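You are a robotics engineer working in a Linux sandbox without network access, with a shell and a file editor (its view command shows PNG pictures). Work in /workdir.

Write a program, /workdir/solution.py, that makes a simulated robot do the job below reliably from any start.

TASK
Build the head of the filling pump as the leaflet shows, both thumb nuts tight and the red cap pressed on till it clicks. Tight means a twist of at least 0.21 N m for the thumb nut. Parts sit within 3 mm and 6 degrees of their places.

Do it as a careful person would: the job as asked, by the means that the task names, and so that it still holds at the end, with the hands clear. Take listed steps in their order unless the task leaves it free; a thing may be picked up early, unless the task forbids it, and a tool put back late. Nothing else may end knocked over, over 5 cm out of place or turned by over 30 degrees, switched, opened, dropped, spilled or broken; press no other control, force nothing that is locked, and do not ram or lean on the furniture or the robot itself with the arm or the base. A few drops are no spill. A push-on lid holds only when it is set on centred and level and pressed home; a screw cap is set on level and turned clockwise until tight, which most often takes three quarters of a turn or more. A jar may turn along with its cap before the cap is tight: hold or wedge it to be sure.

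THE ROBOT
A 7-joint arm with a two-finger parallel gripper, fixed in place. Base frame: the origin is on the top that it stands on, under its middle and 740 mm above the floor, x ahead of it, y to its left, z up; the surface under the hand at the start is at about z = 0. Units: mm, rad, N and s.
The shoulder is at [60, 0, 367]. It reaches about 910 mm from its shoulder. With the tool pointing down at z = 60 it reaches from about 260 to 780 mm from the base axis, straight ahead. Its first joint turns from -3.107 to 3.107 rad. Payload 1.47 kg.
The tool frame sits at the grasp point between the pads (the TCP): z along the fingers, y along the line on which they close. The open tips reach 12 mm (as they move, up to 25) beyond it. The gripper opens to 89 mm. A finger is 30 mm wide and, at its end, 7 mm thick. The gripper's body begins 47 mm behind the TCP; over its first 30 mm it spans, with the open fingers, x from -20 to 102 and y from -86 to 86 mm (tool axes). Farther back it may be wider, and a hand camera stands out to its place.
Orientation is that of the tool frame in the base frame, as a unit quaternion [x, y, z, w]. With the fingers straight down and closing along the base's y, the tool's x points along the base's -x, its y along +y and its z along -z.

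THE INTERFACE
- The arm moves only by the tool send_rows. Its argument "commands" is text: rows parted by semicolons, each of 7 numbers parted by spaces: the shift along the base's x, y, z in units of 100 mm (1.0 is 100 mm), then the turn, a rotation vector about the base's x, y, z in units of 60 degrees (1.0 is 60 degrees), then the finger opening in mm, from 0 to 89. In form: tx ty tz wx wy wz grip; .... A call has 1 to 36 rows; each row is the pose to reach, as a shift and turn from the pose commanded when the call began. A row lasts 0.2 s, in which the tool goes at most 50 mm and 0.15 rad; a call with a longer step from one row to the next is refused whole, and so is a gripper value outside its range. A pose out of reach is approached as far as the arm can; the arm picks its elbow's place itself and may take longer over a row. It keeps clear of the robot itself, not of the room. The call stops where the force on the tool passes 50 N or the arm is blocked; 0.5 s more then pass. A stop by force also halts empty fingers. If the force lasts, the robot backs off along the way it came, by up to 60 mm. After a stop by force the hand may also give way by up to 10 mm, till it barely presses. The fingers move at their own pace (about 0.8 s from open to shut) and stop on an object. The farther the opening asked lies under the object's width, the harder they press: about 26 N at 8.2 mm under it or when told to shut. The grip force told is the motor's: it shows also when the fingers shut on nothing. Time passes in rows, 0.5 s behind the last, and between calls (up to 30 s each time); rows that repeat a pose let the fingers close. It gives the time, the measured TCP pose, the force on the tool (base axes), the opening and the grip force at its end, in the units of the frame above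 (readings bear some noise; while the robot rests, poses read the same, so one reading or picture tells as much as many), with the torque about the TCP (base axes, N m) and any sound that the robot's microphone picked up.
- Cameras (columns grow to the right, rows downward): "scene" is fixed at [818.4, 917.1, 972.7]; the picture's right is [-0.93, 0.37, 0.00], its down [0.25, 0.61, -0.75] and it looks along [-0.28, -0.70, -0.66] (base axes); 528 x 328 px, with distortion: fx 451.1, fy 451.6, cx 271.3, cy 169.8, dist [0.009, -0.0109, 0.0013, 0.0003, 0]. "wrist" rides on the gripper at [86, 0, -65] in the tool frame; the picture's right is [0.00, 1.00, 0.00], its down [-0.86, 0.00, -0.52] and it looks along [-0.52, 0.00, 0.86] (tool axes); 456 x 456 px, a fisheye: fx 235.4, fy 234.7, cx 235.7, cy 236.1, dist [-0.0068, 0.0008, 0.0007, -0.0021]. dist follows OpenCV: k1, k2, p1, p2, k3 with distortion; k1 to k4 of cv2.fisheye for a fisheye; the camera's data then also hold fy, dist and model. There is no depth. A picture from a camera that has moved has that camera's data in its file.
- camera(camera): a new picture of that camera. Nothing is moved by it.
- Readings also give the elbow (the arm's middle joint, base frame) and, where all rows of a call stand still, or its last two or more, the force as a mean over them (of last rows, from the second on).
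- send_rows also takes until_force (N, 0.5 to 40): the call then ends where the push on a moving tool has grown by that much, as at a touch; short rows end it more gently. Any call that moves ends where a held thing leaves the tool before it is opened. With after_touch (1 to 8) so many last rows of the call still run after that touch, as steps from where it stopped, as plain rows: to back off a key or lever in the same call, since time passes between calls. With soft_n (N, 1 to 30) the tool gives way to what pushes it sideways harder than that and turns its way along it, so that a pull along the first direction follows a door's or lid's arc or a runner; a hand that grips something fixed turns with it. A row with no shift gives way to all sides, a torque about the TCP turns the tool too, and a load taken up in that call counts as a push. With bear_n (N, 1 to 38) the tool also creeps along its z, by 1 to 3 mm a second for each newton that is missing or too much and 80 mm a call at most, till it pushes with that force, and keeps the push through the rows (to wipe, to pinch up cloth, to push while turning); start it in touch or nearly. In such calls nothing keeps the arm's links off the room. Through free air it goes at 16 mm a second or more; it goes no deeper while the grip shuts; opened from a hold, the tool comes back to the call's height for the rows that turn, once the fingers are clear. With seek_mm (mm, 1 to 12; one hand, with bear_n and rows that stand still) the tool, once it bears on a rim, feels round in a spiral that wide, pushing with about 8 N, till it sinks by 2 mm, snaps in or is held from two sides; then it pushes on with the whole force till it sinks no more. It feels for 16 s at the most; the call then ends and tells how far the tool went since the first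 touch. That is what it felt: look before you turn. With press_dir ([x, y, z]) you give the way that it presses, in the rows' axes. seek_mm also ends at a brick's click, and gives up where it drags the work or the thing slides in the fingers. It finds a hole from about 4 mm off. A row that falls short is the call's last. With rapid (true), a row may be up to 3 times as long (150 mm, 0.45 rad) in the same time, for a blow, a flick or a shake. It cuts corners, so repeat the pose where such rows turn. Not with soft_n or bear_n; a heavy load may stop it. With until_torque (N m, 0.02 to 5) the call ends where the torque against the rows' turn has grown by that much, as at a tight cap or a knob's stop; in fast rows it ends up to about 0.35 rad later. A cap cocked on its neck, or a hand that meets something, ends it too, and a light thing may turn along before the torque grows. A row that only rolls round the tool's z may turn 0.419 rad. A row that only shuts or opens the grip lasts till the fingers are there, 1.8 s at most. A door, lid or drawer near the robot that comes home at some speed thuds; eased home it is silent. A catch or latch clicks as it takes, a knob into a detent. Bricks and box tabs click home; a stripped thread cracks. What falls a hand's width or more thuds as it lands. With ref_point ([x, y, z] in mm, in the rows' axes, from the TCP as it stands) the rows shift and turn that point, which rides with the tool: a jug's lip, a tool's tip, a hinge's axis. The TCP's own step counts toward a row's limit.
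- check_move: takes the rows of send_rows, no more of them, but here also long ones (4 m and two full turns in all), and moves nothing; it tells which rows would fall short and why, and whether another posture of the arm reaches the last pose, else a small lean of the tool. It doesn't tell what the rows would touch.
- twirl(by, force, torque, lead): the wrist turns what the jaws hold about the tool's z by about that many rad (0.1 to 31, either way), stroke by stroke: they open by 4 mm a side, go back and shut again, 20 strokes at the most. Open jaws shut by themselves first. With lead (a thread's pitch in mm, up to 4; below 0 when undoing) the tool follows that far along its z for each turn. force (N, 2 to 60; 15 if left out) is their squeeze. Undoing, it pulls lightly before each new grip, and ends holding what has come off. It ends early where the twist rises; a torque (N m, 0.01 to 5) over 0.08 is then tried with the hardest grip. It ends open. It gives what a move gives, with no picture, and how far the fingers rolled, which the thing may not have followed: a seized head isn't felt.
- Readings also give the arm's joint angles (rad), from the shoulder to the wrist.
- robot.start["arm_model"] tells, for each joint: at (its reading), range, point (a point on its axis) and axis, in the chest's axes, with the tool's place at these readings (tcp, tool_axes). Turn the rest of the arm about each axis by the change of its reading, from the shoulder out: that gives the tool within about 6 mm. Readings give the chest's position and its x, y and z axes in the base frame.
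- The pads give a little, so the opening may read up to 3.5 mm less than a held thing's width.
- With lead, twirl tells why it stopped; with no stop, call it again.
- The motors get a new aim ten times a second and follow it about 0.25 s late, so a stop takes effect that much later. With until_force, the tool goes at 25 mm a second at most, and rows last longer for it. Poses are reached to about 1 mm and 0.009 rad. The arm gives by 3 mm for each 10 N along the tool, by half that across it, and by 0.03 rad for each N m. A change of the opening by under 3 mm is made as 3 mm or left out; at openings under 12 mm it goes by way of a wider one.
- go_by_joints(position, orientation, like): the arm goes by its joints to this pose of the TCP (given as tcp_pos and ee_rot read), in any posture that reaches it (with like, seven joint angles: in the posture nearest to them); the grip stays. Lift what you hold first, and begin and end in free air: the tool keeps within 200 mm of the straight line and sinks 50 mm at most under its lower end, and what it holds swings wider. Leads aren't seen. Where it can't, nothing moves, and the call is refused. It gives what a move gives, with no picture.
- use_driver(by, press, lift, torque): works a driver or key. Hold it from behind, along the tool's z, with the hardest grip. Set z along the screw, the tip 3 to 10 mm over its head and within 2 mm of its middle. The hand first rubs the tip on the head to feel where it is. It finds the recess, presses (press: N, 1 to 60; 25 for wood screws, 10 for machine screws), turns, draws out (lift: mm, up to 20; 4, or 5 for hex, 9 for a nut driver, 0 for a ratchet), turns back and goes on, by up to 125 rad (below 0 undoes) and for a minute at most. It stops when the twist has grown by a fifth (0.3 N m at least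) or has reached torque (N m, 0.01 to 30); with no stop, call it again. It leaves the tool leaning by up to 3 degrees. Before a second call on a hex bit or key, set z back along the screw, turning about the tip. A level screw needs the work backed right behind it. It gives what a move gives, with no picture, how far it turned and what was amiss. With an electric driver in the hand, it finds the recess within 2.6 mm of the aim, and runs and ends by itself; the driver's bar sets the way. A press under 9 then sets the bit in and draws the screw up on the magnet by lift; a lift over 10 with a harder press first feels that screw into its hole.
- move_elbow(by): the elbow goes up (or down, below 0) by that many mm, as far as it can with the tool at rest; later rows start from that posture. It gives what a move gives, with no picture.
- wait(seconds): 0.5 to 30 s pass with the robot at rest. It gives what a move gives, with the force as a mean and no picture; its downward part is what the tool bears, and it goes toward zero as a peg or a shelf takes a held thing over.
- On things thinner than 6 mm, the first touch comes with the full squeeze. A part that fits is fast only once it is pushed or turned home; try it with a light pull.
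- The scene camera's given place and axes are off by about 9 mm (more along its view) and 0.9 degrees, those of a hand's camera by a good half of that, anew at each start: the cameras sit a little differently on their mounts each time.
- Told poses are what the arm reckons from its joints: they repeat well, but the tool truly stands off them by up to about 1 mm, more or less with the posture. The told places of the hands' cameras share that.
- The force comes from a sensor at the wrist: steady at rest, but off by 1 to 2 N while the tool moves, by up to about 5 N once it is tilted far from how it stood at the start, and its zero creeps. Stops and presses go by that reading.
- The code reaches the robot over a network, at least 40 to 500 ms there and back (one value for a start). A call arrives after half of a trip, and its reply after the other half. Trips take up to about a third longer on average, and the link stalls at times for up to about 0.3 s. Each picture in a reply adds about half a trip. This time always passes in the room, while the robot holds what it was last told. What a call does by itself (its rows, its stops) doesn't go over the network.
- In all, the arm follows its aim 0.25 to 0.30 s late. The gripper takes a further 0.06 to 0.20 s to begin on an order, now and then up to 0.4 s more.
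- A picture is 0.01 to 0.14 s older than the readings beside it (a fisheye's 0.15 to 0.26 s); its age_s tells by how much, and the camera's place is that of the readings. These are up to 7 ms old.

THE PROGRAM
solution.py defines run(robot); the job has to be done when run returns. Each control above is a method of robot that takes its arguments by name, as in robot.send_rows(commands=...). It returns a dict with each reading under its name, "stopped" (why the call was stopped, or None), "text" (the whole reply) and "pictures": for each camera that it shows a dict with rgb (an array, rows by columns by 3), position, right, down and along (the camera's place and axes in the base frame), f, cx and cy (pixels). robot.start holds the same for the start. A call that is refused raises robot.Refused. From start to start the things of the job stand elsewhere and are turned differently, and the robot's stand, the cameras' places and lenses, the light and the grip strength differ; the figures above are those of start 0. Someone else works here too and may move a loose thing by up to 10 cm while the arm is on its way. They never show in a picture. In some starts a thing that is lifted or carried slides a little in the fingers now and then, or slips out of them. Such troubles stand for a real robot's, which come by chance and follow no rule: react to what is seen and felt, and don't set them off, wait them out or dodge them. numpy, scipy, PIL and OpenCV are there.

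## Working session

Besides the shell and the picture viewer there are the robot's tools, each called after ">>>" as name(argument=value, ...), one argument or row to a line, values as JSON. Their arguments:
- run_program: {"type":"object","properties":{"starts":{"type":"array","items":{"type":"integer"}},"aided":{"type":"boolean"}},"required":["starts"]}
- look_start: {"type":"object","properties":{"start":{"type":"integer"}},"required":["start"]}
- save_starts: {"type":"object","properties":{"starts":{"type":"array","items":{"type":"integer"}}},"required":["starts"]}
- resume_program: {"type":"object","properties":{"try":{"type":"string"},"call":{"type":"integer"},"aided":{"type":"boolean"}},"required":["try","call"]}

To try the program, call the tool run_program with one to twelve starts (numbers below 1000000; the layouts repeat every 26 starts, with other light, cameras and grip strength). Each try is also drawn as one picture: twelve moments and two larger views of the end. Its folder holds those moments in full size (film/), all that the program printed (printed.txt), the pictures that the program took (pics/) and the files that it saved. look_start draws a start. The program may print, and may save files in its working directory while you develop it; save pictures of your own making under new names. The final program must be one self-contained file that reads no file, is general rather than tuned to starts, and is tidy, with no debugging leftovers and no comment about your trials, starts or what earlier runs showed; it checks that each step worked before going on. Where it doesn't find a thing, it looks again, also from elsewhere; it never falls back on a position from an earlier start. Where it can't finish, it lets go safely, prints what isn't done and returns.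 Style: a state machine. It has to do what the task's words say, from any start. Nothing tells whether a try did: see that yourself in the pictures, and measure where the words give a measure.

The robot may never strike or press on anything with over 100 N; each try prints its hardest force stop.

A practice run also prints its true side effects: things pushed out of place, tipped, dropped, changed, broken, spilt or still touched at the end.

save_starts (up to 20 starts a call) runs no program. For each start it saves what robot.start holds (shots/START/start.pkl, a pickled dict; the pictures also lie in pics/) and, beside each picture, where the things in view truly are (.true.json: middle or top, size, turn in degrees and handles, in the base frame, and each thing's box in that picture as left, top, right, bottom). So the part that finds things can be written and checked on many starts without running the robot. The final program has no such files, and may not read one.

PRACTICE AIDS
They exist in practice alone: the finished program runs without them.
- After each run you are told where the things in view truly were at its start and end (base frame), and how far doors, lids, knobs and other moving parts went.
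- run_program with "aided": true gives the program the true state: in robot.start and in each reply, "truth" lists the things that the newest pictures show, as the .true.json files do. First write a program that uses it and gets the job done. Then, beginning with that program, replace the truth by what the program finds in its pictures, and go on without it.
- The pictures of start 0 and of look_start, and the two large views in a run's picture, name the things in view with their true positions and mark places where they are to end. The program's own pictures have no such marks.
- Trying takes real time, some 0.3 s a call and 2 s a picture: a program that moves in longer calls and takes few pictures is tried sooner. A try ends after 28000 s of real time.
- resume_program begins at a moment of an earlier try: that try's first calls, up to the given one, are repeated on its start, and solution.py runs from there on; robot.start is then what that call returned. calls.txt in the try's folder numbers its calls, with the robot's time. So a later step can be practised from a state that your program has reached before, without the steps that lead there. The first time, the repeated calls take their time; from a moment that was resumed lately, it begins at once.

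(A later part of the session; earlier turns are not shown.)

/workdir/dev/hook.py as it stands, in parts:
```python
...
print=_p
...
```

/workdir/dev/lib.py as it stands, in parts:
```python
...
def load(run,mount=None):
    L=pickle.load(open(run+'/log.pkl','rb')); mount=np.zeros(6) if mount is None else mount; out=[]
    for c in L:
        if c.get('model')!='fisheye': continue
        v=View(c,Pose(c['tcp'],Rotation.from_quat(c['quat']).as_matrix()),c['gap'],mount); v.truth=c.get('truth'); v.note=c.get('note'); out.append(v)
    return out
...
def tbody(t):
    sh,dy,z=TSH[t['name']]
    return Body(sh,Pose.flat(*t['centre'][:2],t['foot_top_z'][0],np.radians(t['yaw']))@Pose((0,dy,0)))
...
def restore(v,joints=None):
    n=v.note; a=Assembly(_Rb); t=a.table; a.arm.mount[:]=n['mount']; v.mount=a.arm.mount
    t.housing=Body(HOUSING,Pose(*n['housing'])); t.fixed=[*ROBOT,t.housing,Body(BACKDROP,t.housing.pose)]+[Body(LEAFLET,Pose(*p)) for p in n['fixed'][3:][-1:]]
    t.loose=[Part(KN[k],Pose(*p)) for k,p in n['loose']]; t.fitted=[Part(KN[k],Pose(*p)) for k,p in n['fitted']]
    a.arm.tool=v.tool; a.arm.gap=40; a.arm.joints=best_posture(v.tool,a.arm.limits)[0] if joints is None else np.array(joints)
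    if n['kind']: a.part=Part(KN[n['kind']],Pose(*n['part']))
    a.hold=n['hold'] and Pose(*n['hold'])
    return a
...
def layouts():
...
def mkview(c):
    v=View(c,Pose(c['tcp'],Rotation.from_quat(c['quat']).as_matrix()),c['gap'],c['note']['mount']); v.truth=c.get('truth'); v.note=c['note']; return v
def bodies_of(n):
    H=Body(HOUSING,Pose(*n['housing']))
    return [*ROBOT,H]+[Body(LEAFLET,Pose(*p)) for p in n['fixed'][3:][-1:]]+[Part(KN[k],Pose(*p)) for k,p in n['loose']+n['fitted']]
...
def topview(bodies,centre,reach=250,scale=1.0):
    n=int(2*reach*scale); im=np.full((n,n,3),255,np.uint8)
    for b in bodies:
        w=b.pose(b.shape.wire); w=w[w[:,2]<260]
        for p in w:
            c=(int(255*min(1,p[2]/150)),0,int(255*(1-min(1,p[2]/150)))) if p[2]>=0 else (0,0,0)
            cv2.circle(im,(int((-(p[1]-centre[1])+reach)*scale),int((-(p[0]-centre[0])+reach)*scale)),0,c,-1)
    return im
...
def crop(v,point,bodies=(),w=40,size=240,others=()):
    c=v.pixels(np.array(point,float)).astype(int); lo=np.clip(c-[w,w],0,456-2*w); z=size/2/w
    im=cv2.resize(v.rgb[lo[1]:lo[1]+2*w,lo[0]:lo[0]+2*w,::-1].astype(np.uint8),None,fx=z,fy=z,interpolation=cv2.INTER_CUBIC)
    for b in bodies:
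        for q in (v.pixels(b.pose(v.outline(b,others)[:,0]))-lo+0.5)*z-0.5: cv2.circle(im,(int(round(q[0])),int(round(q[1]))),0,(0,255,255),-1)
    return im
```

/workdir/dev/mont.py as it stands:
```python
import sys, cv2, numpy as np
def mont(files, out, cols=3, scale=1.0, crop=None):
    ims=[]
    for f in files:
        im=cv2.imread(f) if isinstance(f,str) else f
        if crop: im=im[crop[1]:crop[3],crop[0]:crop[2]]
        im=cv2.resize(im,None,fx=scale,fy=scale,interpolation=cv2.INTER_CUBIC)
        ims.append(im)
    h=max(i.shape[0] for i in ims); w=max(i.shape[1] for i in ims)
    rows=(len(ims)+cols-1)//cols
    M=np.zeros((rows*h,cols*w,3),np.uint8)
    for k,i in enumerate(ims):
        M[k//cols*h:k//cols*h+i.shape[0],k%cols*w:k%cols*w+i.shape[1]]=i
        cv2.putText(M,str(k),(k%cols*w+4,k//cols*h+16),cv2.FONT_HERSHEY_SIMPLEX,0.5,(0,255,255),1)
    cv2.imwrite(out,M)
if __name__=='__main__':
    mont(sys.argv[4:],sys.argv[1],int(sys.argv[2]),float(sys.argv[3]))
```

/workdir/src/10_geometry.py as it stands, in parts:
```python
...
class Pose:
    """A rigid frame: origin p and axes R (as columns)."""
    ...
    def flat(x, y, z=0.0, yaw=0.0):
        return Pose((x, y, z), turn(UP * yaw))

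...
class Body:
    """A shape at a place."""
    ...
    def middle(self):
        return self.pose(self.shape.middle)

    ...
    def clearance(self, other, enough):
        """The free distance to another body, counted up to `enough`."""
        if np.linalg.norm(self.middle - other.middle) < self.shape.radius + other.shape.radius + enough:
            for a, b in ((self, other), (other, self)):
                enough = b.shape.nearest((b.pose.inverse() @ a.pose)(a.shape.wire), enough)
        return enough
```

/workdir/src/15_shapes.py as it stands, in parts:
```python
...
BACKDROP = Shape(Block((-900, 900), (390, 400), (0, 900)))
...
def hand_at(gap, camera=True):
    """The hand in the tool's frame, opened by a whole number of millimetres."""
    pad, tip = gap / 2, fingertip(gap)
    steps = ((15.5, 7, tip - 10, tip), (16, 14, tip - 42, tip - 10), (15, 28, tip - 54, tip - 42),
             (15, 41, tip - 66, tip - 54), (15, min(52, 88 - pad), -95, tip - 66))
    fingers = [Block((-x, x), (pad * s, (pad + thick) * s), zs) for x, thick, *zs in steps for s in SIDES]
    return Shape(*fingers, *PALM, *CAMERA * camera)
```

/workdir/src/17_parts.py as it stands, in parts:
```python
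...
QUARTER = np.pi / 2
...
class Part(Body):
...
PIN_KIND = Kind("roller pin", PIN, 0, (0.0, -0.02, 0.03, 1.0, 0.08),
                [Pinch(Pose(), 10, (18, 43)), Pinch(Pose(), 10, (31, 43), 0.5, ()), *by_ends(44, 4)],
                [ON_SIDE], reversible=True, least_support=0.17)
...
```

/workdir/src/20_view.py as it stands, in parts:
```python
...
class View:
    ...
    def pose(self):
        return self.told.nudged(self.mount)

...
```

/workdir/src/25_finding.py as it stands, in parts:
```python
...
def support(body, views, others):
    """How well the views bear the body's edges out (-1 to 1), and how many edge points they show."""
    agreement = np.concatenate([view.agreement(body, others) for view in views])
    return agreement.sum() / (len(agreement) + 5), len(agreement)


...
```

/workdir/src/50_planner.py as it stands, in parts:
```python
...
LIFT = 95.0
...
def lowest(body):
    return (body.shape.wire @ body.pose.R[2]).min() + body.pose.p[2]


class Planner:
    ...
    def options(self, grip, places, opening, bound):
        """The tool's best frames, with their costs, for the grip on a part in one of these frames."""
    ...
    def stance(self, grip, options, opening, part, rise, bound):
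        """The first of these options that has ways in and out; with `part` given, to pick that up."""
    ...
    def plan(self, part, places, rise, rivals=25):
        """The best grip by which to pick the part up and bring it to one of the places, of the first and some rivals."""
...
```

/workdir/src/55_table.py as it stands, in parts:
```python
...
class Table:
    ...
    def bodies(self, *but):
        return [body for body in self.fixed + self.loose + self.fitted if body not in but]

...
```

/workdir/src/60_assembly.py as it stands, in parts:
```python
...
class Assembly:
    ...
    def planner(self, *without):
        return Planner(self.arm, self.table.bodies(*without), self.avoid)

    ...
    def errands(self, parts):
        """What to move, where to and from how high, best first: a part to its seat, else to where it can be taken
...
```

```bash
cd /workdir && cat src/25_finding.py; cat src/15_shapes.py
```

```text
# ---------------------------------------------------------------- finding things

def slid(pose, figures):
    """A frame shifted over the table and turned about the upright."""
    return Pose(pose.p + [figures[0], figures[1], 0], turn(UP * figures[2]) @ pose.R)


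def fit_on_level(shape, pose, views, others, play=(4, 4, 0.1), reaches=(4, 3, 2, 1.5, 1.5)):
    return slid(pose, settle(shape, views, lambda figures, view: (slid(pose, figures), view.pose), play, others, reaches))


def support(body, views, others):
    """How well the views bear the body's edges out (-1 to 1), and how many edge points they show."""
    agreement = np.concatenate([view.agreement(body, others) for view in views])
    return agreement.sum() / (len(agreement) + 5), len(agreement)


def find_housing(views, centre, reach, cell):
    chart = Chart(views, centre, reach, cell, ROBOT)
    edges, _, seen = chart.layer(DISC)
    busy = ndimage.uniform_filter(np.abs(edges), int(60 / cell)) > 0.2
    found = chart.matches(HOUSING, Pose(), 2 * np.pi, busy & seen, 1)
    return Body(HOUSING, found[0][1]) if found and found[0][0] > 0.27 else None


def calibrate(spot, near, far):
    """The least support of the near views, and the housing's frame and camera's mounting that make all views agree."""
    play = np.array([10, 10, 0.1, 4, 4, 4, 0.008, 0.008, 0.008])
    marks = HOUSING.wire[::20]
    singles = [(view, body.pose) for view in near if (body := find_housing([view], spot, 150, 2.0))]
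    groups = [[(view, other) for view, other in singles if np.all(np.less(pose.apart(other), (35, 0.25)))]
              for _, pose in singles]
    if not groups:
        return 0.0, None, None
    group = max(groups, key=len)
    targets = [(view, view.pixels(pose(marks), view.told)) for view, pose in group]

    def frames(figures, view):
        return slid(group[0][1], figures), view.told.nudged(figures[3:])

    def misfit(figures, depth):
        misses = [3 * figures / play, [100 * (figures[5] - depth)]]
        for view, pixels in targets:
            pose, camera = frames(figures, view)
            misses.append(0.2 * (view.pixels(pose(marks), camera) - pixels).ravel())
        return np.concatenate(misses)

    def refined(figures, views):
        for reaches in ((5, 4, 3, 3), (3, 2, 2, 1.5)):
            figures = figures + settle(HOUSING, views, lambda f, view: frames(figures + f, view), play, ROBOT, reaches)
        return figures

    def clarity(figures):
        housing = Body(HOUSING, slid(group[0][1], figures))
        return min(view.accord(*view.trace(view.outline(housing), *frames(figures, view))).mean() for view in near)

    rough = [optimize.least_squares(misfit, depth * np.eye(9)[5], x_scale=play, loss="soft_l1", args=[depth]).x
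             for depth in range(-21, 22, 7)]
    best = refined(max((refined(figures, near) for figures in rough), key=clarity), near + far)
    return clarity(best), slid(group[0][1], best), best[3:]


def find_leaflet(views, housing):
    chart = Chart(views, housing.pose((0, 200, 0)), 450, 4.0, [housing])
    behind = housing.pose.local(chart.points())
    wanted = (np.abs(behind[..., 0]) < 220) & (np.abs(behind[..., 1] - 290) < 90)
    found = chart.matches(LEAFLET, Pose.flat(0, 0, 0, housing.pose.yaw - 0.4), 0.8, wanted, 4)
    bodies = [Body(LEAFLET, fit_on_level(LEAFLET, pose, views, [housing])) for _, pose in found]
    return max(bodies, key=lambda body: support(body, views, [housing])[0], default=None)


def closure(body, views, others):
    closed, shown = np.transpose([view.closure(body, others) for view in views])
    return closed @ shown / max(shown @ shown, 1)


def belief(part, views, others):
    """From 0 to about 0.8: how well the views show this part here, by its colour and by edges that end with it."""
    kind, colours = part.kind, []
    for view in views:
        edges = view.outline(Body(kind.painted, part.pose), others)
        pixels = view.pixels(part.pose([edges[:, 0] - 3 * edges[:, 2], edges[:, 0] + 16 * edges[:, 2]]))
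        colours.append(view.sample(view.rgb, pixels) / view.ground)
    likeness = kind.likeness(np.concatenate(colours, 1))
    inside, around = likeness.sum(1) / (likeness.shape[1] + 1)
    blurred = max(0, around - max(0.45, kind.likeness(np.ones(3))))
    beyond = [Body(PIN, part.pose @ Pose(side * kind.height * UP)) for side in SIDES if kind is PIN_KIND]
    edges = closure(part, views, others) - max(0, sum(closure(body, views, others) for body in beyond) / 2)
    return edges * np.clip(0.25 + 1.5 * inside, 0, 1) * max(0, 1 - 3 * blurred)


def contour_fits(kind, poses, views):
    """The cap's edges look alike from all sides, its red patch does not: how well each frame fits that, up to 1."""
    ways, misfits = polar(1, spread(0, 2 * np.pi, 32))[:, :2].T, np.full(len(poses), 0.1)
    for view in views * (kind is CAP_KIND):
        for i, pose in enumerate(poses):
            pixels = view.pixels(pose(kind.shape.wire))
            near = np.linalg.norm(view.red_pixels - pixels.mean(0), axis=1) < 0.8 * np.ptp(pixels, axis=0).max()
            patch = view.red_pixels[near] if near.sum() > 100 else pixels[:, :1] * [1, 0]
            misfits[i] += min(np.abs(np.fft.rfft((patch @ ways).max(0) - (pixels @ ways).max(0))[2:] / 32).sum(), 2)
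    return misfits.min(initial=np.inf) / misfits


def weigh(parts, views, others):
    """(belief, part) pairs for rivals of one kind; one that accounts for fewer edges than another counts for less."""
    counts = [sum(len(part.shape.edges(part.pose.local(view.pose.p))) for view in views) for part in parts]
    fits = contour_fits(parts[0].kind, [part.pose for part in parts], views) if parts else []
    return [(belief(part, views, others) * np.sqrt(count / max(counts)) * fit, part)
            for count, fit, part in zip(counts, fits, parts)]


def search_upright(kind, rest, chart, count):
    """The likeliest parts of this kind that stand upright on the table."""
    edges, colour, _ = chart.layer(4 * np.round(kind.painted.wire[:, 2].max() / 4))
    cue = ndimage.uniform_filter(kind.likeness(colour) * np.abs(edges), int(2 * kind.painted.radius / chart.cell))
    period = 2 * np.pi / kind.folds if kind.folds else 0
    if kind.shape.radius > 30:
        cue[1::2] = cue[:, 1::2] = 0
    wanted = cue > max(0.01, np.sort(cue, None)[-min(cue.size, 20000 if period else 80000)])
    return [Part(kind, fit_on_level(kind.shape, pose, chart.views, chart.bodies))
            for _, pose in chart.matches(kind.shape, rest, period, wanted, count)]


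def suspects(kind, views, centre, bodies, count):
    """Points near something to lie on, at which the views agree on novel edges of this kind's colour."""
    steps, radius = np.arange(-240, 241, 5.0), kind.shape.radius
    points = np.stack(np.meshgrid(centre[0] + steps, centre[1] + steps, np.arange(6, 180, 7.0)), -1).reshape(-1, 3)
    busy = [body for body in bodies if body.shape in (LEAFLET, BACKDROP, STAND, COLUMN)]
    room = points[:, 2].copy()
    for body in bodies:
        near = np.linalg.norm(points - body.middle, axis=1) < body.shape.radius + radius
        distance = body.distance(points[near])
        room[near] = np.minimum(room[near], np.where(distance < 15, -radius, np.inf) if body in busy else distance)
    points = points[(room > 6 - radius / 4) & (room < 0.8 * radius)]
    logs, shown = -np.linalg.norm(points[:, :2] - centre[:2], axis=1) / 150, 0
    for view in views:
        colour = ndimage.maximum_filter(kind.likeness(cv2.blur(view.rgb, (3, 3)) / view.ground), 5)
        cue = np.abs(view.novel) ** 2 * (0.1 + colour)
        for size in (1.2 * radius, 0.6 * radius):
            cue = ndimage.uniform_filter(cue, int(size))
        eye = view.pose.p
        behind = eye + (points - eye) * eye[2] / np.maximum(eye[2] - points[:, 2:], 20)
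        seen = view.sees(points, [body for body in bodies if body.shape is HOUSING]) & view.sees(behind, busy)
        logs, shown = logs + seen * np.log(view.sample(cue.astype(np.float32), view.pixels(points)) + 0.005), shown + seen
    merit = (logs + np.log(0.02)) / (shown + 1)
    points, picks = points[np.argsort(-merit)[:20000]][np.sort(merit)[::-1][:20000] > np.log(0.02)], []
    while len(points) and len(picks) < count:
        picks.append(points[0])
        points = points[np.linalg.norm(points - points[0], axis=1) > 0.8 * radius]
    return picks


def orient(kind, views, spot):
    """For each attitude of the kind, its best frame near the spot by the novel edges: (score, frame) pairs."""
    shape, step = kind.shape, max(1.5, kind.shape.radius / 14)
    shifts = step * np.array(list(itertools.product(range(-8, 9), repeat=3)))
    windows = []
    for view in [view for view in views if view.sees(spot[None])[0] and np.linalg.norm(view.pose.p - spot) > shape.radius]:
        moves = np.round(view.pixels(spot + shifts) - view.pixels(spot)).astype(int)
        moves, which = np.unique(moves @ [1, view.size[0]], return_inverse=True)
        windows.append((view, ndimage.gaussian_filter(view.novel, step / 2).ravel(), moves, which))
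    scores, poses = [], []
    for axes in kind.attitudes:
        pose = Pose(spot - axes @ shape.middle, axes)
        pose = pose.shifted((step / 2 - (lowest(Body(shape, pose)) + step / 2) % step) * UP)
        total = -100.0 * (lowest(Body(shape, pose)) + shifts[:, 2] < -2)
        for view, field, moves, which in windows:
            edges = shape.edges(pose.local(view.pose.p))
            pixels, normals = view.trace(edges[spread(0, len(edges), 60).astype(int)], pose)
            cells = np.round(pixels).astype(int) @ [1, view.size[0]]
            accord = (field.take(moves[:, None] + cells, mode="clip") @ facing(normals).astype(np.complex64)).real / 60
            total += (accord[which] - 0.1) * np.sqrt(len(edges))
        scores.append(total.max())
        poses.append(pose.shifted(shifts[np.argmax(total)]))
    return zip(scores * contour_fits(kind, poses, views), poses)


def fit_freely(shape, pose, views, others):
    middle = pose @ Pose(shape.middle)

    def frames(figures, view):
        return middle.nudged(figures) @ Pose(-shape.middle), view.pose

    return frames(settle(shape, views, frames, (2, 2, 2, 0.1, 0.1, 0.1), others, (4, 3, 2, 1.5, 1.5)), views[0])[0]


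def laid_flat(part, bodies):
    """The frame of the nearest of a part's rests, on the face that it nearly lies on."""
    ups = [part.pose.R @ (rest @ alike).R[2] for rest in part.kind.rests for alike in part.kind.alike]
    axes = Rotation.align_vectors(UP, max(ups, key=lambda up: up[2]))[0].as_matrix() @ part.pose.R
    flat = Body(part.shape, Pose(part.middle - axes @ part.shape.middle, axes))
    drops = np.arange(-4, 4, 0.1)
    plumb = flat.middle * [1, 1, 0] + (lowest(flat) - drops[:, None]) * UP
    solid = np.min([plumb[:, 2], *(body.distance(plumb) for body in bodies)], axis=0) < 0
    return flat.pose.shifted(-drops[np.argmax(solid)] * (solid.any() > solid[0]) * UP)


def search_fallen(kind, views, spots, bodies):
    """The likeliest ways for a part of this kind to lie near these spots, flat or leaning on something."""
    tried, parts, radius = [], [], kind.shape.radius
    found = [pair for spot in spots for pair in orient(kind, views, spot)]
    found += orient(kind, views, max(found, key=lambda pair: pair[0])[1](kind.shape.middle))
    found.sort(key=lambda pair: -pair[0])
    for score, pose in found:
        part = Part(kind, pose)
        if score < max(1, 0.5 * found[0][0]) or len(tried) == 7:
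            break
        if not any(part.resembles(other, 0.4 * radius, min(0.55, 12 / radius)) for other in tried):
            tried.append(part)
            free = Part(kind, fit_freely(kind.shape, pose, views, bodies))
            flat = Part(kind, fit_on_level(kind.shape, laid_flat(free, bodies), views, bodies))
            parts += [flat] * bool(min(lowest(flat), room_round(flat, bodies, 3.0)) < 2)
            leans = not free.resembles(flat, 6, min(0.14, 4 / radius))
            parts += [free] * bool(leans and room_round(free, bodies, 3.0) < 2.5)
    return parts


def fit_closely(kind, start, views, others):
    """The part fitted very near this frame, as (support, frame); a round part keeps its axes."""
    figures = settle(kind.shape, views, lambda f, view: (slid(start, f).shifted(f[3] * UP), view.pose),
                     (0.7, 0.7, 0.03 if kind.folds else 1e-4, 0.4), others, (4, 3, 2, 1.5))
    body = Body(kind.shape, slid(start, figures).shifted(figures[3] * UP))
    return support(body, views, others)[0], body.pose


def fit_in_hand(kind, hold, view, others):
    """The held part's frame in the tool's, allowing for its having slid down or, held by its hub, turned."""
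    pose = view.tool @ hold
    steady = fit_closely(kind, pose, [view], others)
    twists = np.arange(-0.6, 0.61, 0.1) if kind is STAR_KIND and steady[0] < 0.5 else [0]
    best = max((fit_closely(kind, slid(pose, (0, 0, twist)).shifted(-slide * UP), [view], others)
                for twist in twists for slide in (0, *range(4, 17, 2))), key=lambda fit: fit[0])
    return view.tool.inverse() @ (best if best[0] > max(steady[0] + 0.08, 0.3) else steady)[1]
# ---------------------------------------------------------------- what things look like

SOCKETS = np.radians([-90, 30, 150])
SOCKET_RADIUS = 26.0
STUDS = (-66.0, 66.0)
FRAME_Y = -64.0
DECK = 70.0
DISC = 76.0
COVER_TOP = 6.0
NUT_WIDTH = 28.5
SIDES = (-1, 1)

CASE = Block((-98.7, 98.7), (-83.6, 83.6), (0, DECK), edges="top")
CASE_CORNERS = np.array([(x, y, 0) for x in (-100, 100) for y in (-85, 85)])
HOUSING = Shape(
    CASE,
    Block((-121, 121), (-13, 13), (0, 7), edges=""),
    Round(0, 0, 37, (DECK, DISC), edges="top"),
    *[Round(*polar(SOCKET_RADIUS, a)[:2], 8.5, (DISC, 86), bore=5.3, edges="top side") for a in SOCKETS],
    Round(0, 0, 5, (DISC, 149), edges="side"),
    *[Round(x, 0, 3.6, (DECK, 150.5), edges="top side") for x in STUDS],
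    *[Block((-38.3, 38.3), (FRAME_Y + 9.5 * s, FRAME_Y + 12.5 * s), (DECK, 78.5), edges="top") for s in SIDES],
    *[Block((35.3 * s, 38.3 * s), (FRAME_Y - 12.5, FRAME_Y + 12.5), (DECK, 78.5), edges="top") for s in SIDES],
    spacing=4.0)
LEAFLET = Shape(Block((-210, 210), (0, 326), (-2, 0), Pose((0, -95.5, 1), turn([0.95, 0, 0])), edges="top"),
                spacing=10.0)
BACKDROP = Shape(Block((-900, 900), (390, 400), (0, 900)))
STAND = Shape(Block((-135, 140), (-130, 215), (75, 100)), Round(0, 40, 120, (0, 75)), Round(-95, 175, 65, (100, 900)))
COLUMN = Shape(Round(60, 0, 88, (100, 430)))
ROBOT = [Body(STAND), Body(COLUMN)]

PIN_HOLES = (-40.0, 0.0, 40.0)
PIN_FOOT = 4.0
PIN_BLOCK = Shape(Block((-60, 60), (-18, 18), (0, 16)), spacing=4.0)
PIN = Shape(Round(0, 0, 5, (1, 43), edges="top side foot streaks"), Round(0, 0, 4, (0, 44), edges="top foot"), spacing=2.0)
ROLLER = Shape(Round(0, 0, 13, (0, 22), bore=5.2))
STAR = Shape(Round(0, 0, 12, (0, 18), bore=5.2),
             *[Round(*polar(SOCKET_RADIUS, a)[:2], 9.6, (0, 8), bore=5.2) for a in SOCKETS],
             *[Block((9, 19), (-6, 6), (0, 8), Pose.flat(0, 0, 0, a), edges="top foot") for a in SOCKETS])
TRACK = Shape(Round(0, 0, 57, (0, 58), bore=43, span=np.pi / 2),
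              *[Round(x, 0, 12, (0, 58), bore=4.6) for x in STUDS], spacing=4.0)
GUIDE = Shape(Block((-35, 35), (-9, 9), (0, 22)), Block((-18.2, 18.2), (-9, 9), (22, 42), edges="top side"),
              *[Block((26 * s, 35 * s), (-9, 9), (22, 42), edges="top side") for s in SIDES])
LUGS = Shape(*[Block((-6, 6), (27 * s, 55 * s), (6, 20)) for s in SIDES])
COVER = Shape(Block((-84, 84), (-60, 60), (0, COVER_TOP), edges="top", holes=[(0, 6.0), *[(x, 4.6) for x in STUDS]]),
              *LUGS.solids, spacing=4.0)
NUT = Shape(Round(0, 0, 14.5, (6, 16), bore=3.6), Round(0, 0, 8, (0, 6), bore=3.6, edges="side foot"))
CAP = Shape(Round(0, 0, 11, (0, 16.5), bore=5.0), Round(0, 0, 8.5, (16.5, 20), edges="top"))


def fingertip(gap):
    """How far the fingertips reach beyond the TCP at an opening."""
    return np.sqrt(55 ** 2 - ((gap - 18) / 2) ** 2) - 30.0


def fingertip_corners(gap):
    return [(x, y * s, fingertip(gap)) for x in (-15.5, 15.5) for y in (gap / 2, gap / 2 + 7) for s in SIDES]


PALM = [Block((-23, 23), (-55, 55), (-78, -46)), Block((-42, 42), (-56, 56), (-165, -76)),
        Block((-62, -34), (-22, 22), (-129, -84)), Block((-49, 49), (-49, 49), (-250, -165))]
CAMERA = [Block((70, 118), (-21, 21), (-111, -62)), Block((37, 104), (-16, 16), (-144, -91))]


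@functools.cache
def hand_at(gap, camera=True):
    """The hand in the tool's frame, opened by a whole number of millimetres."""
    pad, tip = gap / 2, fingertip(gap)
    steps = ((15.5, 7, tip - 10, tip), (16, 14, tip - 42, tip - 10), (15, 28, tip - 54, tip - 42),
             (15, 41, tip - 66, tip - 54), (15, min(52, 88 - pad), -95, tip - 66))
    fingers = [Block((-x, x), (pad * s, (pad + thick) * s), zs) for x, thick, *zs in steps for s in SIDES]
    return Shape(*fingers, *PALM, *CAMERA * camera)
```

```bash
cd /workdir && cat > dev/t100.py <<'EOF'
from lib import *
run,pics=sys.argv[1],[int(x) for x in sys.argv[2].split(',')]
pt=np.array([float(x) for x in sys.argv[3].split(',')]); w=int(sys.argv[4])
L=[c for c in pickle.load(open(f'runs/{run}/log.pkl','rb')) if c.get('model')=='fisheye']
ims=[];ims2=[]
for p in pics:
    v=mkview(L[p-1] if False else L[p])
    n=v.note
    B=[b for b in bodies_of(n) if isinstance(b,Part) and np.linalg.norm(b.middle-pt)<30]
    ims.append(crop(v,pt,(),w,300)); ims2.append(crop(v,pt,B,w,300))
    print(p,n['state'],[ (round(support(b,[v],[])[0],2),support(b,[v],[])[1]) for b in B],[(t['name'],t['centre'],t['tilt'],t['yaw']) for t in v.truth or [] if np.linalg.norm(np.array(t['centre'])-pt)<40])
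cv2.imwrite('v/a.png',np.vstack([np.hstack(ims),np.hstack(ims2)]))
EOF
OMP_NUM_THREADS=1 python dev/t100.py 027_start152 98,99,100,101 320,-304,14 60
```

```text
98 inspect [] [('thumb nut', [321.0, -304.0, 15.0], 90, 45.0)]
99 inspect [] [('thumb nut', [321.0, -304.0, 15.0], 90, 45.0)]
100 approach [(np.float64(0.33), 77)] [('thumb nut', [321.0, -304.0, 15.0], 90, 45.0)]
101 grasp [(np.float64(0.23), 78)] [('thumb nut', [321.0, -304.0, 15.0], 90, 45.0)]
```

View /workdir/v/a.png

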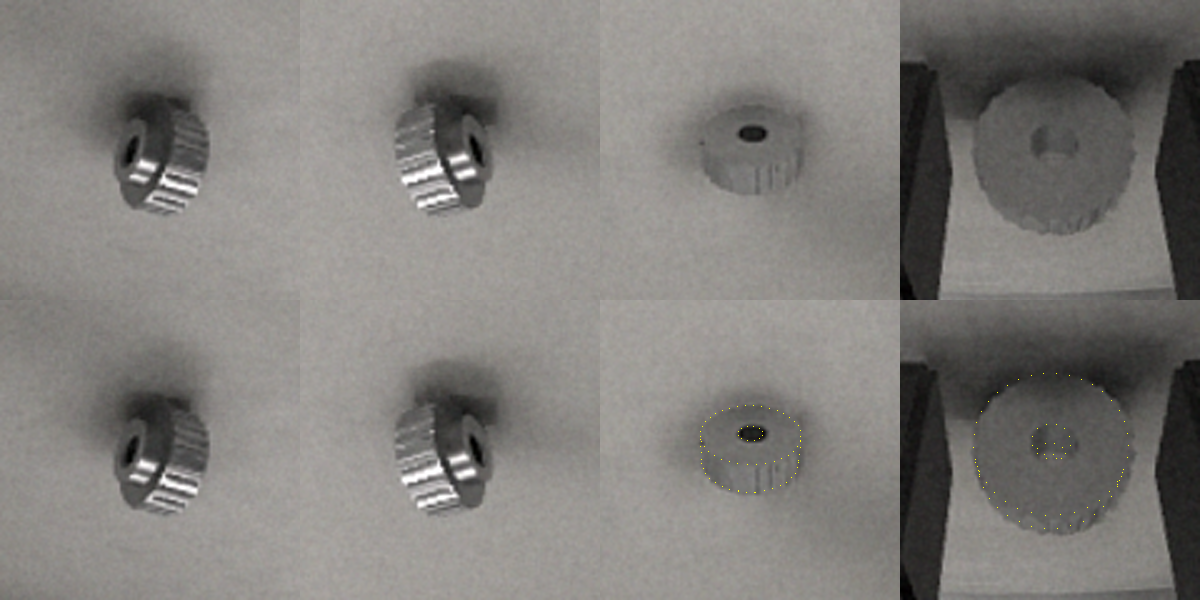

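```bash
cd /workdir && grep -nE "^ ?(58[2-9]|59[0-9]|60[0-9]) " runs/027_start154/trace.txt | cut -c1-200 | head -40; grep -E "^(79[0-5]|82[0-4]) .*(pic|truth)" runs/027_start154/trace.txt | cut -c1-200
```

```text
472:582  995 Setback: the thumb nut slipped out
473:582  995 == choose 10 tcp [590 -234 260]
474:582  995 == inspect 10 tcp [590 -234 260]
475:585  998   pic 120
476:587 1001   pic 121
477:589 1002   pic 122
478:592 1008   pic 123
479:592 1008    spot [586 -231 10] sight b nut 0.42 [611 -184 8] l180 off (5, 0) | b nut 0.32 [609 -186 8] l0 off (3, 180) | b nut 0.31 [609 -186 8] l0 off (3, 180)
480:592 1008    truth ('b nut', (608.0, -186.0, 11.0), 180)
481:592 1008 == choose 10 tcp [576 -266 108]
482:592 1008 == inspect 10 tcp [576 -266 108]
483:596 1021   pic 124
484:600 1026   pic 125
485:602 1028   pic 126
486:604 1030   pic 127
487:604 1030    spot [611 -184 8] sight b nut 0.26 [608 -186 8] l0 off (3, 180) | b nut 0.18 [612 -181 8] l0 off (6, 180) | b nut -0.07 [568 -200 8] l0 off (43, 180)
488:604 1030    truth ('b nut', (609.0, -186.0, 11.0), 180)
489:604 1030 == choose 10 tcp [602 -217 106]
490:604 1030 == inspect 10 tcp [602 -217 106]
491:607 1038   pic 128
492:609 1040   pic 129
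493:609 1040    spot [643 -141 0] sight b nut 0.31 [609 -180 8] l180 off (7, 0) | b nut 0.20 [613 -172 14] l90 off (15, 90) | b nut 0.14 [609 -181 8] l0 off (6, 180)
494:609 1040    truth ('b nut', (609.0, -186.0, 11.0), 180)
495:609 1040 == choose 10 tcp [623 -217 126]
496:609 1040 == inspect 10 tcp [623 -217 126]
790 1537   pic 185
792 1539   pic 186
795 1545   pic 187
795 1545    truth ('b nut', (609.0, -186.0, 11.0), 180)
820 1597   pic 193
822 1599   pic 194
824 1601   pic 195
824 1601    truth ('b nut', (609.0, -184.0, 11.0), 180)
```

```bash
cd /workdir && OMP_NUM_THREADS=1 python dev/t100.py 027_start154 121,123,125,127 609,-186,11 50 && python - <<'EOF'
import cv2
im=cv2.imread('/workdir/v/a.png'); cv2.imwrite('/workdir/v/a.png',im[:300])
EOF
```

```text
121 inspect [] [('thumb nut', [608.0, -186.0, 11.0], 180, -26.0)]
123 inspect [] [('thumb nut', [608.0, -186.0, 11.0], 180, -26.0)]
125 inspect [] [('thumb nut', [609.0, -186.0, 11.0], 180, -26.0)]
127 inspect [] [('thumb nut', [609.0, -186.0, 11.0], 180, -26.0)]
```

View /workdir/v/a.png

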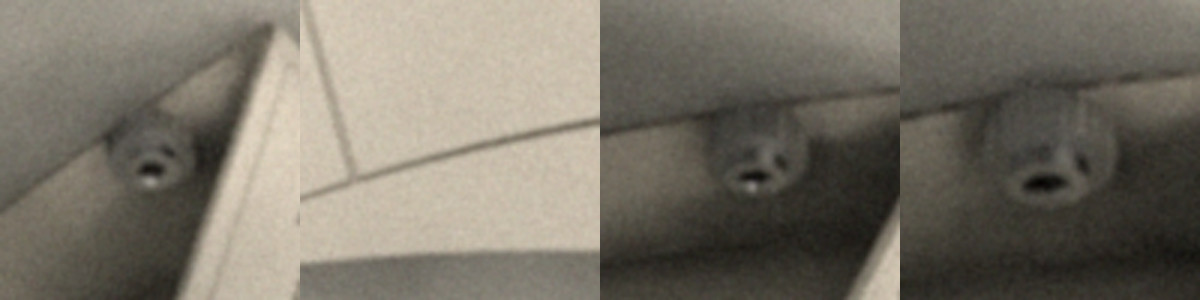

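```bash
cd /workdir && grep -nE "^ ?(8[5-9]|9[0-9]|1[0-6][0-9]) " runs/027_start155/trace.txt | grep -v "pic " | cut -c1-200 | head -50; cat > dev/t101.py <<'EOF'
from lib import *
run,p=sys.argv[1],int(sys.argv[2])
L=[c for c in pickle.load(open(f'runs/{run}/log.pkl','rb')) if c.get('model')=='fisheye']
v=mkview(L[p]); a=restore(v); t=a.table
pt=np.array([float(x) for x in sys.argv[3].split(',')])
im=topview([b for b in t.bodies() if b.shape is not BACKDROP]+[Body(BACKDROP,t.housing.pose)],pt[:2],300,1.0)
cv2.circle(im,(300,300),6,(0,160,0),1)
cv2.imwrite('v/a.png',np.hstack([im,cv2.resize(v.rgb[...,::-1].astype(np.uint8),(600,600))]))
EOF
OMP_NUM_THREADS=1 python dev/t101.py 027_start155 21 622,-59,5
```

```text
76: 85  187    spot [621 -59 5] sight r pin 0.62 [622 -59 5] l90 off (1, 0) | r pin -0.02 [761 100 22] l0 off (212, 90)
77: 85  187    truth ('r pin', (621.0, -58.0, 5.0), 90)
78: 85  187    add roller pin [622 -59 5] zaxis [-0.9 -0.3 0.0] b 0.42
79: 85  187 == choose 1 tcp [621 -60 108]
80: 85  187 == approach 1 tcp [621 -60 108]
81: 85  187    roller pin [661.2 -19.9 26.0] cost 0.84 tilt 0 tips [0.0 0.0 20.0] w 10 ways 1 1 q [-0.04 0.66 0.00 1.66 -0.00 0.83 0.13]
83: 89  201 == grasp 1 tcp [661 -21 48]
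85: 90  201    follow roller pin True [660 -21 26] [-0.6 0.0 -0.0] s 0.49
86: 94  208 == carry 1 tcp [660 -20 144]
87: 95  211 == insert 1 tcp [492 -29 225]
88:100  221    send_rows until=6 soft_=2 [492.8 -28.9 129.4] F [-0.5 -0.2 0.9] T [0.000 0.000 0.010] gap 10.0 26.9 stopped in row 6:    
89:101  222    send_rows until=6 soft_=2 [492.8 -28.9 129.3] F [-2.4 0.0 5.3] T [-0.010 0.090 0.010] gap 10.0 26.9    
90:103  226    send_rows until=4 [494.6 -29.0 130.9] F [-0.3 0.3 0.7] T [-0.020 0.020 0.010] gap 10.0 27.0 stopped in row 6:    
91:107  232    send_rows until=6 soft_=2 [492.2 -28.9 123.1] F [-0.2 -0.3 0.1] T [0.040 -0.020 0.000] gap 10.0 27.1    
92:112  238    send_rows until=6 soft_=2 [492.4 -29.3 129.0] F [-1.8 1.1 4.5] T [0.040 0.100 0.010] gap 10.0 27.2    
93:113  239    send_rows until=6 soft_=2 [492.4 -29.2 128.9] F [-3.1 2.2 7.7] T [0.070 0.150 0.010] gap 10.0 26.9    
94:115  243    send_rows until=4 [492.7 -29.6 127.8] F [-0.3 0.6 -0.4] T [0.080 0.100 0.000] gap 10.0 27.1 stopped in row 6:    
95:119  249    send_rows until=6 soft_=2 [491.6 -29.5 121.4] F [3.0 1.3 1.1] T [0.040 -0.110 0.000] gap 10.0 26.4    
96:124  256    send_rows until=6 soft_=2 [492.9 -27.6 129.9] F [-0.3 -0.6 0.6] T [0.040 0.030 0.010] gap 10.0 27.2 stopped in row 6:    
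97:125  258    send_rows until=6 soft_=2 [492.7 -28.1 129.4] F [-2.1 -0.8 4.5] T [0.010 0.100 0.020] gap 10.0 27.1    
98:126  259    send_rows until=6 soft_=2 [492.5 -28.6 124.3] F [-1.4 -2.6 0.6] T [-0.010 0.110 0.010] gap 10.0 27.0    
99:127  260    send_rows until=6 soft_=2 [492.5 -28.6 124.0] F [-1.6 -3.0 1.2] T [-0.010 0.120 0.010] gap 10.0 26.8    
100:128  261    send_rows until=6 soft_=2 [492.3 -28.3 122.2] F [-1.8 -3.2 1.0] T [0.020 0.090 0.010] gap 10.0 27.1    
101:129  263    send_rows until=4 soft_=2 [492.3 -28.5 120.2] F [-0.3 -1.6 1.3] T [0.060 0.090 0.010] gap 10.0 26.9 stopped in row 6:    
102:129  263 == release 1 tcp [492 -28 120]
103:129  263    ended off goal (housing axes) roller pin [0.51 -0.91 0.01] ang 0.5 toolx [0.9 0.5 0.0]
104:131  267 == verify 1 tcp [492 -28 205]
106:132  267    seat 1 views h 0.0 ('true', '[-0.5 1.1 0.0]', 0)
107:132  267 == choose 2 tcp [492 -28 205]
108:132  267 Setback: no way to take the roller pin
109:132  267 == choose 2 tcp [492 -28 205]
110:132  267 == inspect 2 tcp [492 -28 205]
115:143  289    spot [621 -58 5] sight r pin 0.56 [621 -59 5] l90 off (1, 0)
116:143  289    truth ('r pin', (621.0, -58.0, 5.0), 90)
117:143  289    add roller pin [621 -59 5] zaxis [-0.9 -0.3 0.0] b 0.38
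118:143  289 == choose 2 tcp [620 -58 109]
119:143  289 == approach 2 tcp [620 -58 109]
120:143  289    roller pin [621.5 -59.1 4.9] cost 5.75 tilt 0 tips [11.5 2.0 22.0] w 44 ways 1 1 q [-0.10 0.61 -0.02 1.82 0.02 0.71 1.10]
122:146  299    follow roller pin True [621 -57 5] [-0.6 1.7 0.0] s 0.54
123:147  304 == grasp 2 tcp [625 -68 27]
125:148  304    follow roller pin True [621 -58 5] [-0.1 -0.9 0.0] s 0.67
126:152  310    DROP roller pin grasp [600 -65 80]
127:157  317 == carry 2 tcp [625 -70 121]
128:157  317 == lose 2 tcp [625 -70 121]
129:159  322 Setback: the roller pin slipped out
130:159  322 == choose 2 tcp [625 -70 205]
131:159  322 == inspect 2 tcp [625 -70 205]
136:168  336    spot [621 -58 12] sight r pin 0.62 [629 -55 5] l90 off (1, 0)
137:168  336    truth ('r pin', (628.0, -55.0, 5.0), 90)
138:168  336    add roller pin [629 -55 5] zaxis [1.0 0.3 0.0] b 0.42
```

View /workdir/v/a.png

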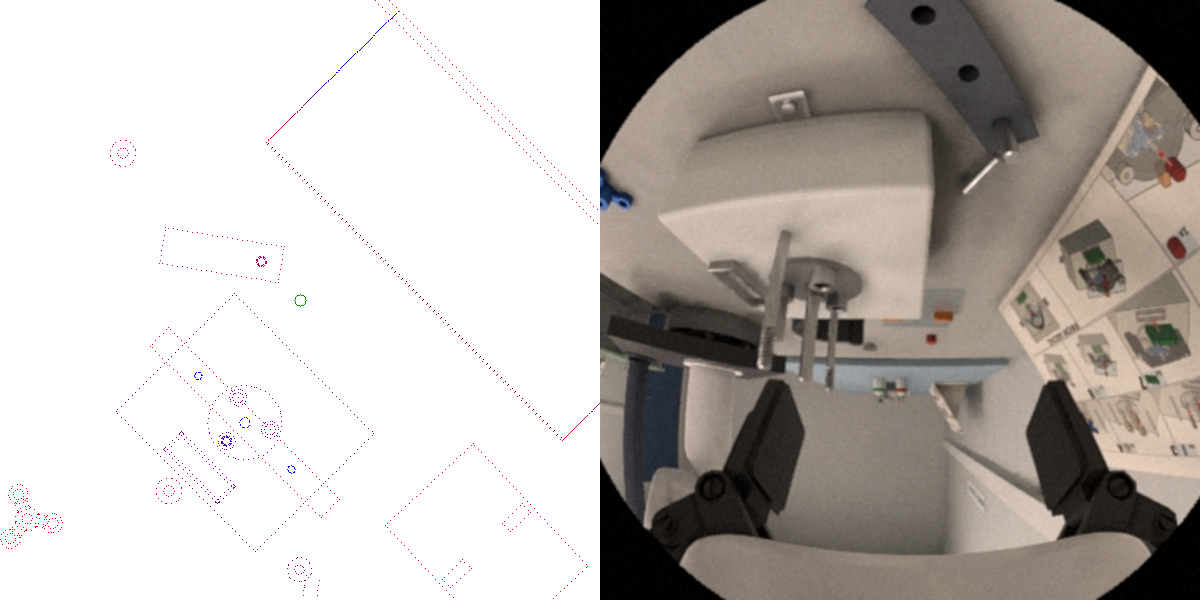

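```bash
cd /workdir && grep -E "^1(6[0-9]|7[0-9]) .*pic" runs/027_start155/trace.txt | head -12; cat > dev/t102.py <<'EOF'
from lib import *
L=[c for c in pickle.load(open('runs/027_start155/log.pkl','rb')) if c.get('model')=='fisheye']
v=mkview(L[int(sys.argv[1])]); a=restore(v); t=a.table
t.occupied=[tbody(x).middle for x in layouts()[155%26][2] if x['name']!='leaflet']
print([(p.kind.name,p.middle.round()) for p in t.loose])
pin=Part(PIN_KIND,Pose.flat(629,-55.5,0,np.arctan2(0.3,0.95)+QUARTER)@PIN_KIND.rests[1]); print(pin.middle,pin.pose.R[:,2])
t.loose=[p for p in t.loose if p.kind is not PIN_KIND]+[pin]
pl=a.planner(pin)
starts=[pin.pose@al for al in PIN_KIND.alike]
n=0
for g in PIN_KIND.grips:
    for op in (g.width+12,g.width+6):
        o=pl.options(g,starts,op,12)
        if o:
            st=pl.stance(g,o,op,pin,LIFT,12)
            n+=1
            print('w',g.width,'op',op,'cost %.2f'%g.cost,'opt %.2f'%o[0][0],'tilt %.0f'%np.degrees(np.pi-o[0][1].lean),o[0][1].p.round(),'stance',st and round(st.cost,2))
print(n)
for part,places,rise in a.errands([pin]):
    t0=time.time(); p=places and a.planner(part).plan(part,places,rise); print(part.kind.name,len(places),p and p.cost,round(time.time()-t0,1))
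EOF
OMP_NUM_THREADS=1 timeout 500 python dev/t102.py 38 | tail -40
```

```text
162  326   pic 35
164  329   pic 36
166  333   pic 37
168  336   pic 38
171  348   pic 39
173  351   pic 40
175  356   pic 41
177  359   pic 42
[('curved track', array([ 306., -111.,   29.])), ('red cap', array([ 282., -384.,   10.])), ('roller', array([431.,  72.,  11.])), ('pin block', array([667.,  20.,   8.])), ('rotor star', array([398., 218.,   9.])), ('thumb nut', array([ 170., -206.,    8.])), ('thumb nut', array([ 126., -341.,    8.])), ('roller', array([711., 368.,  11.])), ('roller', array([769., 118.,  11.])), ('tube guide', array([596., 302.,  21.])), ('cover', array([ 376., -246.,   10.]))]
[629.   -55.5    4.83] [0.95 0.3  0.  ]
0
roller pin 48 None 0.8
roller pin 144 None 0.8
roller pin 144 None 1.0
```

```bash
cd /workdir && cat > dev/t103.py <<'EOF'
exec(open('dev/t102.py').read().split("n=0")[0])
rows=[]
for g in PIN_KIND.grips:
    if g.width!=10: continue
    for s in starts:
        tool=s@g.tool
        tilt=np.pi-tool.lean
        if tilt>0.8: continue
        hr=lowest(Body(hand_at(10),tool))
        if hr<1.2: continue
        H=Body(hand_at(16),tool)
        cl={ (b.kind.name if isinstance(b,Part) else [k for k,v in globals().items() if v is b.shape][0]):round(H.clearance(b,12.0),1) for b in pl.bodies}
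        rows.append((min(cl.values()),np.degrees(tilt).round(),tool.p.round(),tool.R[:,2].round(2),tool.R[:,0].round(1),round(hr,1),{k:float(v) for k,v in cl.items() if v<12}))
rows.sort(key=lambda r:-r[0])
for r in rows[:8]: print(r)
print([r for r in rows if r[1]==0][:4])
EOF
OMP_NUM_THREADS=1 timeout 500 python dev/t103.py 38 | tail -10 | cut -c1-900
```

```text
[629.   -55.5    4.83] [0.95 0.3  0.  ]
(np.float64(-4.0), np.float64(0.0), array([638., -53.,  29.]), array([-0.,  0., -1.]), array([1. , 0.3, 0. ]), np.float64(3.8), {'HOUSING': -1.8, 'pin block': -4.0})
(np.float64(-4.0), np.float64(0.0), array([638., -53.,  29.]), array([ 0.,  0., -1.]), array([-1. , -0.3, -0. ]), np.float64(3.8), {'HOUSING': -1.8, 'pin block': -4.0})
(np.float64(-4.4), np.float64(10.0), array([641., -52.,  29.]), array([-0.17, -0.05, -0.98]), array([ 0.9,  0.3, -0.2]), np.float64(2.1), {'HOUSING': 0.3, 'pin block': -4.4})
(np.float64(-4.4), np.float64(10.0), array([641., -52.,  29.]), array([-0.17, -0.05, -0.98]), array([-0.9, -0.3,  0.2]), np.float64(2.1), {'HOUSING': 0.3, 'pin block': -4.4})
(np.float64(-4.4), np.float64(10.0), array([641., -52.,  30.]), array([-0.17, -0.05, -0.98]), array([ 0.9,  0.3, -0.2]), np.float64(3.0), {'HOUSING': 1.0, 'pin block': -4.4})
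(np.float64(-4.4), np.float64(10.0), array([641., -52.,  30.]), array([-0.17, -0.05, -0.98]), array([-0.9, -0.3,  0.2]), np.float64(3.0), {'HOUSING': 1.0, 'pin block': -4.4})
(np.float64(-4.8), np.float64(0.0), array([638., -53.,  26.]), array([-0.,  0., -1.]), array([1. , 0.3, 0. ]), np.float64(1.3), {'HOUSING': -2.8, 'pin block': -4.8})
(np.float64(-4.8), np.float64(0.0), array([638., -53.,  26.]), array([ 0.,  0., -1.]), array([-1. , -0.3, -0. ]), np.float64(1.3), {'HOUSING': -2.8, 'pin block': -4.8})
[(np.float64(-4.0), np.float64(0.0), array([638., -53.,  29.]), array([-0.,  0., -1.]), array([1. , 0.3, 0. ]), np.float64(3.8), {'HOUSING': -1.8, 'pin block': -4.0}), (np.float64(-4.0), np.float64(0.0), array([638., -53.,  29.]), array([ 0.,  0., -1.]), array([-1. , -0.3, -0. ]), np.float64(3.8), {'HOUSING': -1.8, 'pin block': -4.0}), (np.float64(-4.8), np.float64(0.0), array([638., -53.,  26.]), array([-0.,  0., -1.]), array([1. , 0.3, 0. ]), np.float64(1.3), {'HOUSING': -2.8, 'pin block': -4.8}), (np.float64(-4.8), np.float64(0.0), array([638., -53.,  26.]), array([ 0.,  0., -1.]), array([-1. , -0.3, -0. ]), np.float64(1.3), {'HOUSING': -2.8, 'pin block': -4.8})]
```

```bash
cd /workdir && cat src/40_arm.py; grep -n -A8 "^def hand_frame\|^def strides\|^def polar\|^def spread" src/*.py | cut -d- -f3- | cut -c1-170; grep -n -B1 -A28 "^class Body" src/10_geometry.py | cut -c1-170; cat dev/resume.py
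```

```text
# ---------------------------------------------------------------- the controls

class Stuck(Exception):
    """A move could not be planned, was refused or did not get where it should."""


class Arm:
    """The robot's controls in terms of frames, and its latest readings."""

    def __init__(self, robot):
        self.robot = robot
        self.limits = np.array(robot.start["arm_model"]["range"])
        self.mount = np.zeros(6)
        self.note(robot.start)
        self.opening = self.gap
        self.first_view = View(robot.start["pictures"]["wrist"], self.tool, self.gap, self.mount)
        self.camera = self.tool.inverse() @ self.first_view.told

    def note(self, reply):
        self.tool = Pose(reply["tcp_pos"], Rotation.from_quat(reply["ee_rot"]).as_matrix())
        self.gap, self.joints = reply["finger_gap"], np.array(reply["joint angles"])
        self.stopped, self.heard = reply["stopped"] or "", str(reply.get("heard") or "")
        return reply

    def call(self, control, **arguments):
        try:
            return getattr(self.robot, control)(**arguments)
        except self.robot.Refused as refusal:
            raise Stuck(str(refusal)) from refusal

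    def look(self):
        return View(self.call("camera", camera="wrist")["pictures"]["wrist"], self.tool, self.gap, self.mount)

    def send(self, frames, **options):
        """Goes through the frames, a row each. True unless it was stopped or fell short."""
        for first in range(0, len(frames), 36):
            rows = [[*(frame.p - self.tool.p) / 100,
                     *Rotation.from_matrix(frame.R @ self.tool.R.T).as_rotvec() * 3 / np.pi, self.opening]
                    for frame in frames[first:first + 36]]
            commands = "; ".join(" ".join(f"{value:.5f}" for value in row) for row in rows)
            self.note(self.call("send_rows", commands=commands, **options))
            if self.stopped or self.tool.apart(frames[first + len(rows) - 1])[0] > 4:
                return False
        return True

    def move(self, target, step=15.0, **options):
        """Goes straight to the target, by `step` mm a row."""
        return self.send(strides(self.tool, target, step), **options)

    def shift(self, by, step, **options):
        return self.move(self.tool.shifted(by), step, **options)

    def trim(self, target):
        """Takes out what a move left between the tool and its target."""
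        for _ in range(2):
            distance, angle = self.tool.apart(target)
            if distance > 0.3 or angle > 0.006:
                self.move(target, 3.0, until_force=8)

    def fingers(self, opening):
        self.opening = float(np.clip(opening, 0, 89))
        self.send([self.tool] * 2)

    def swing(self, joints):
        """Goes to a posture joint by joint, or else takes the tool along the same way by rows."""
        target = chain(joints)[2]
        try:
            self.note(self.call("go_by_joints", position=target.p.tolist(), like=joints.tolist(),
                                orientation=Rotation.from_matrix(target.R).as_quat().tolist()))
        except Stuck:
            count = int(np.abs(joints - self.joints).sum() / 0.04) + 2
            self.send([chain(stop)[2] for stop in np.linspace(self.joints, joints, count)[1:]])
        return not self.stopped and self.tool.apart(target)[0] < 8

    def twirl(self, **options):
        reply = self.note(self.call("twirl", **options))
        self.opening = self.gap
        return reply["text"]
src/10_geometry.py:19:def polar(radius, angle, z=0.0):
    angle = np.asarray(angle, float)
    return np.stack([radius * np.cos(angle), radius * np.sin(angle), z + 0 * angle], -1)


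class Pose:
    """A rigid frame: origin p and axes R (as columns)."""

    def __init__(self, p=(0, 0, 0), R=None):

src/10_geometry.py:72:def strides(start, end, length, angle=0.06):
    """The frames that lead from start to end in steps of at most this length and angle."""
    count = int(np.max(np.divide(start.apart(end), (length, angle)))) + 1
    return [between(start, end, (i + 1) / count) for i in range(count)]


src/10_geometry.py:78:def spread(low, high, count):
    count = max(1, int(count))
    return low + (high - low) * (np.arange(count) + 0.5) / count


def edge_rows(points, tangents, beside):
    """Edges are rows of a point, its tangent and a small step off the solid's flank."""
    return np.stack(np.broadcast_arrays(points, tangents, beside), 1)


src/30_kinematics.py:68:def hand_frame(position, heading, tilt=0.0):
    """Fingers down, the camera looking along `heading`; tilt leans the fingers that way too."""
    return Pose(position, about(2, heading) @ about(1, np.pi - tilt))
214-
215:class Body:
216-    """A shape at a place."""
217-
218-    def __init__(self, shape, pose=Pose()):
219-        self.shape, self.pose = shape, pose
220-
221-    @property
222-    def middle(self):
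223-        return self.pose(self.shape.middle)
224-
225-    def distance(self, points):
226-        return self.shape.distance(self.pose.local(points))
227-
228-    def hides(self, points, eye):
229-        rays, line = unit(points - eye), self.middle - eye
230-        hidden = line @ line - np.maximum(rays @ line, 0) ** 2 < (self.shape.radius + 1) ** 2
231-        if hidden.any():
232-            hidden[hidden] = self.shape.hides(self.pose.local(points[hidden]), self.pose.local(eye))
233-        return hidden
234-
235-    def clearance(self, other, enough):
236-        """The free distance to another body, counted up to `enough`."""
237-        if np.linalg.norm(self.middle - other.middle) < self.shape.radius + other.shape.radius + enough:
238-            for a, b in ((self, other), (other, self)):
239-                enough = b.shape.nearest((b.pose.inverse() @ a.pose)(a.shape.wire), enough)
240-        return enough
# usage: resume.py RUN PIC kindname x y z  -> builds a dev solution that goes on from that picture's state
import sys,pickle,subprocess,numpy as np
run,pic=sys.argv[1],int(sys.argv[2]); L=pickle.load(open(f'runs/{run}/log.pkl','rb')); n=L[pic]['note']
tl=lambda x: x.tolist() if isinstance(x,np.ndarray) else [tl(y) for y in x] if isinstance(x,(list,tuple)) else x
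N={k:tl(n[k]) for k in('mount','housing','fixed','loose','fitted')}
first=next(c['note'] for c in L if c['note']['loose']); occ=[tl(p[0]) for k,p in first['loose']]
rng=np.array(pickle.load(open('shots/0/start.pkl','rb'))['arm_model']['range']).tolist()
open('dev/_res.py','w').write(f'''
_N={N!r}
def _survey(self):
    KN={{k.name:k for k in KINDS}}; t=self.table; n=_N; self.arm.mount[:]=n['mount']; P=lambda p: Pose(np.array(p[0]),np.array(p[1]))
    t.housing=Body(HOUSING,P(n['housing'])); t.fixed=[*ROBOT,t.housing,Body(BACKDROP,t.housing.pose)]+[Body(LEAFLET,P(p)) for p in n['fixed'][3:][-1:]]
    t.loose=[Part(KN[k],P(p)) for k,p in n['loose']]; t.fitted=[Part(KN[k],P(p)) for k,p in n['fitted']]
    t.occupied=[np.array(p) for p in {occ!r}]; t.pins_in_block=max(0,3-len(t.fitted))
    t.suspect(KN[{sys.argv[3]!r}],np.array({list(map(float,sys.argv[4:7]))!r}))
    return self.choose
Assembly.survey=_survey
_run=run
def run(robot):
    if 'arm_model' not in robot.start: robot.start['arm_model']={{'range':{rng!r}}}
    _run(robot)
''')
print('call',n['call']); subprocess.run(['python','dev/build.py','dev','dev/_res.py'])
```

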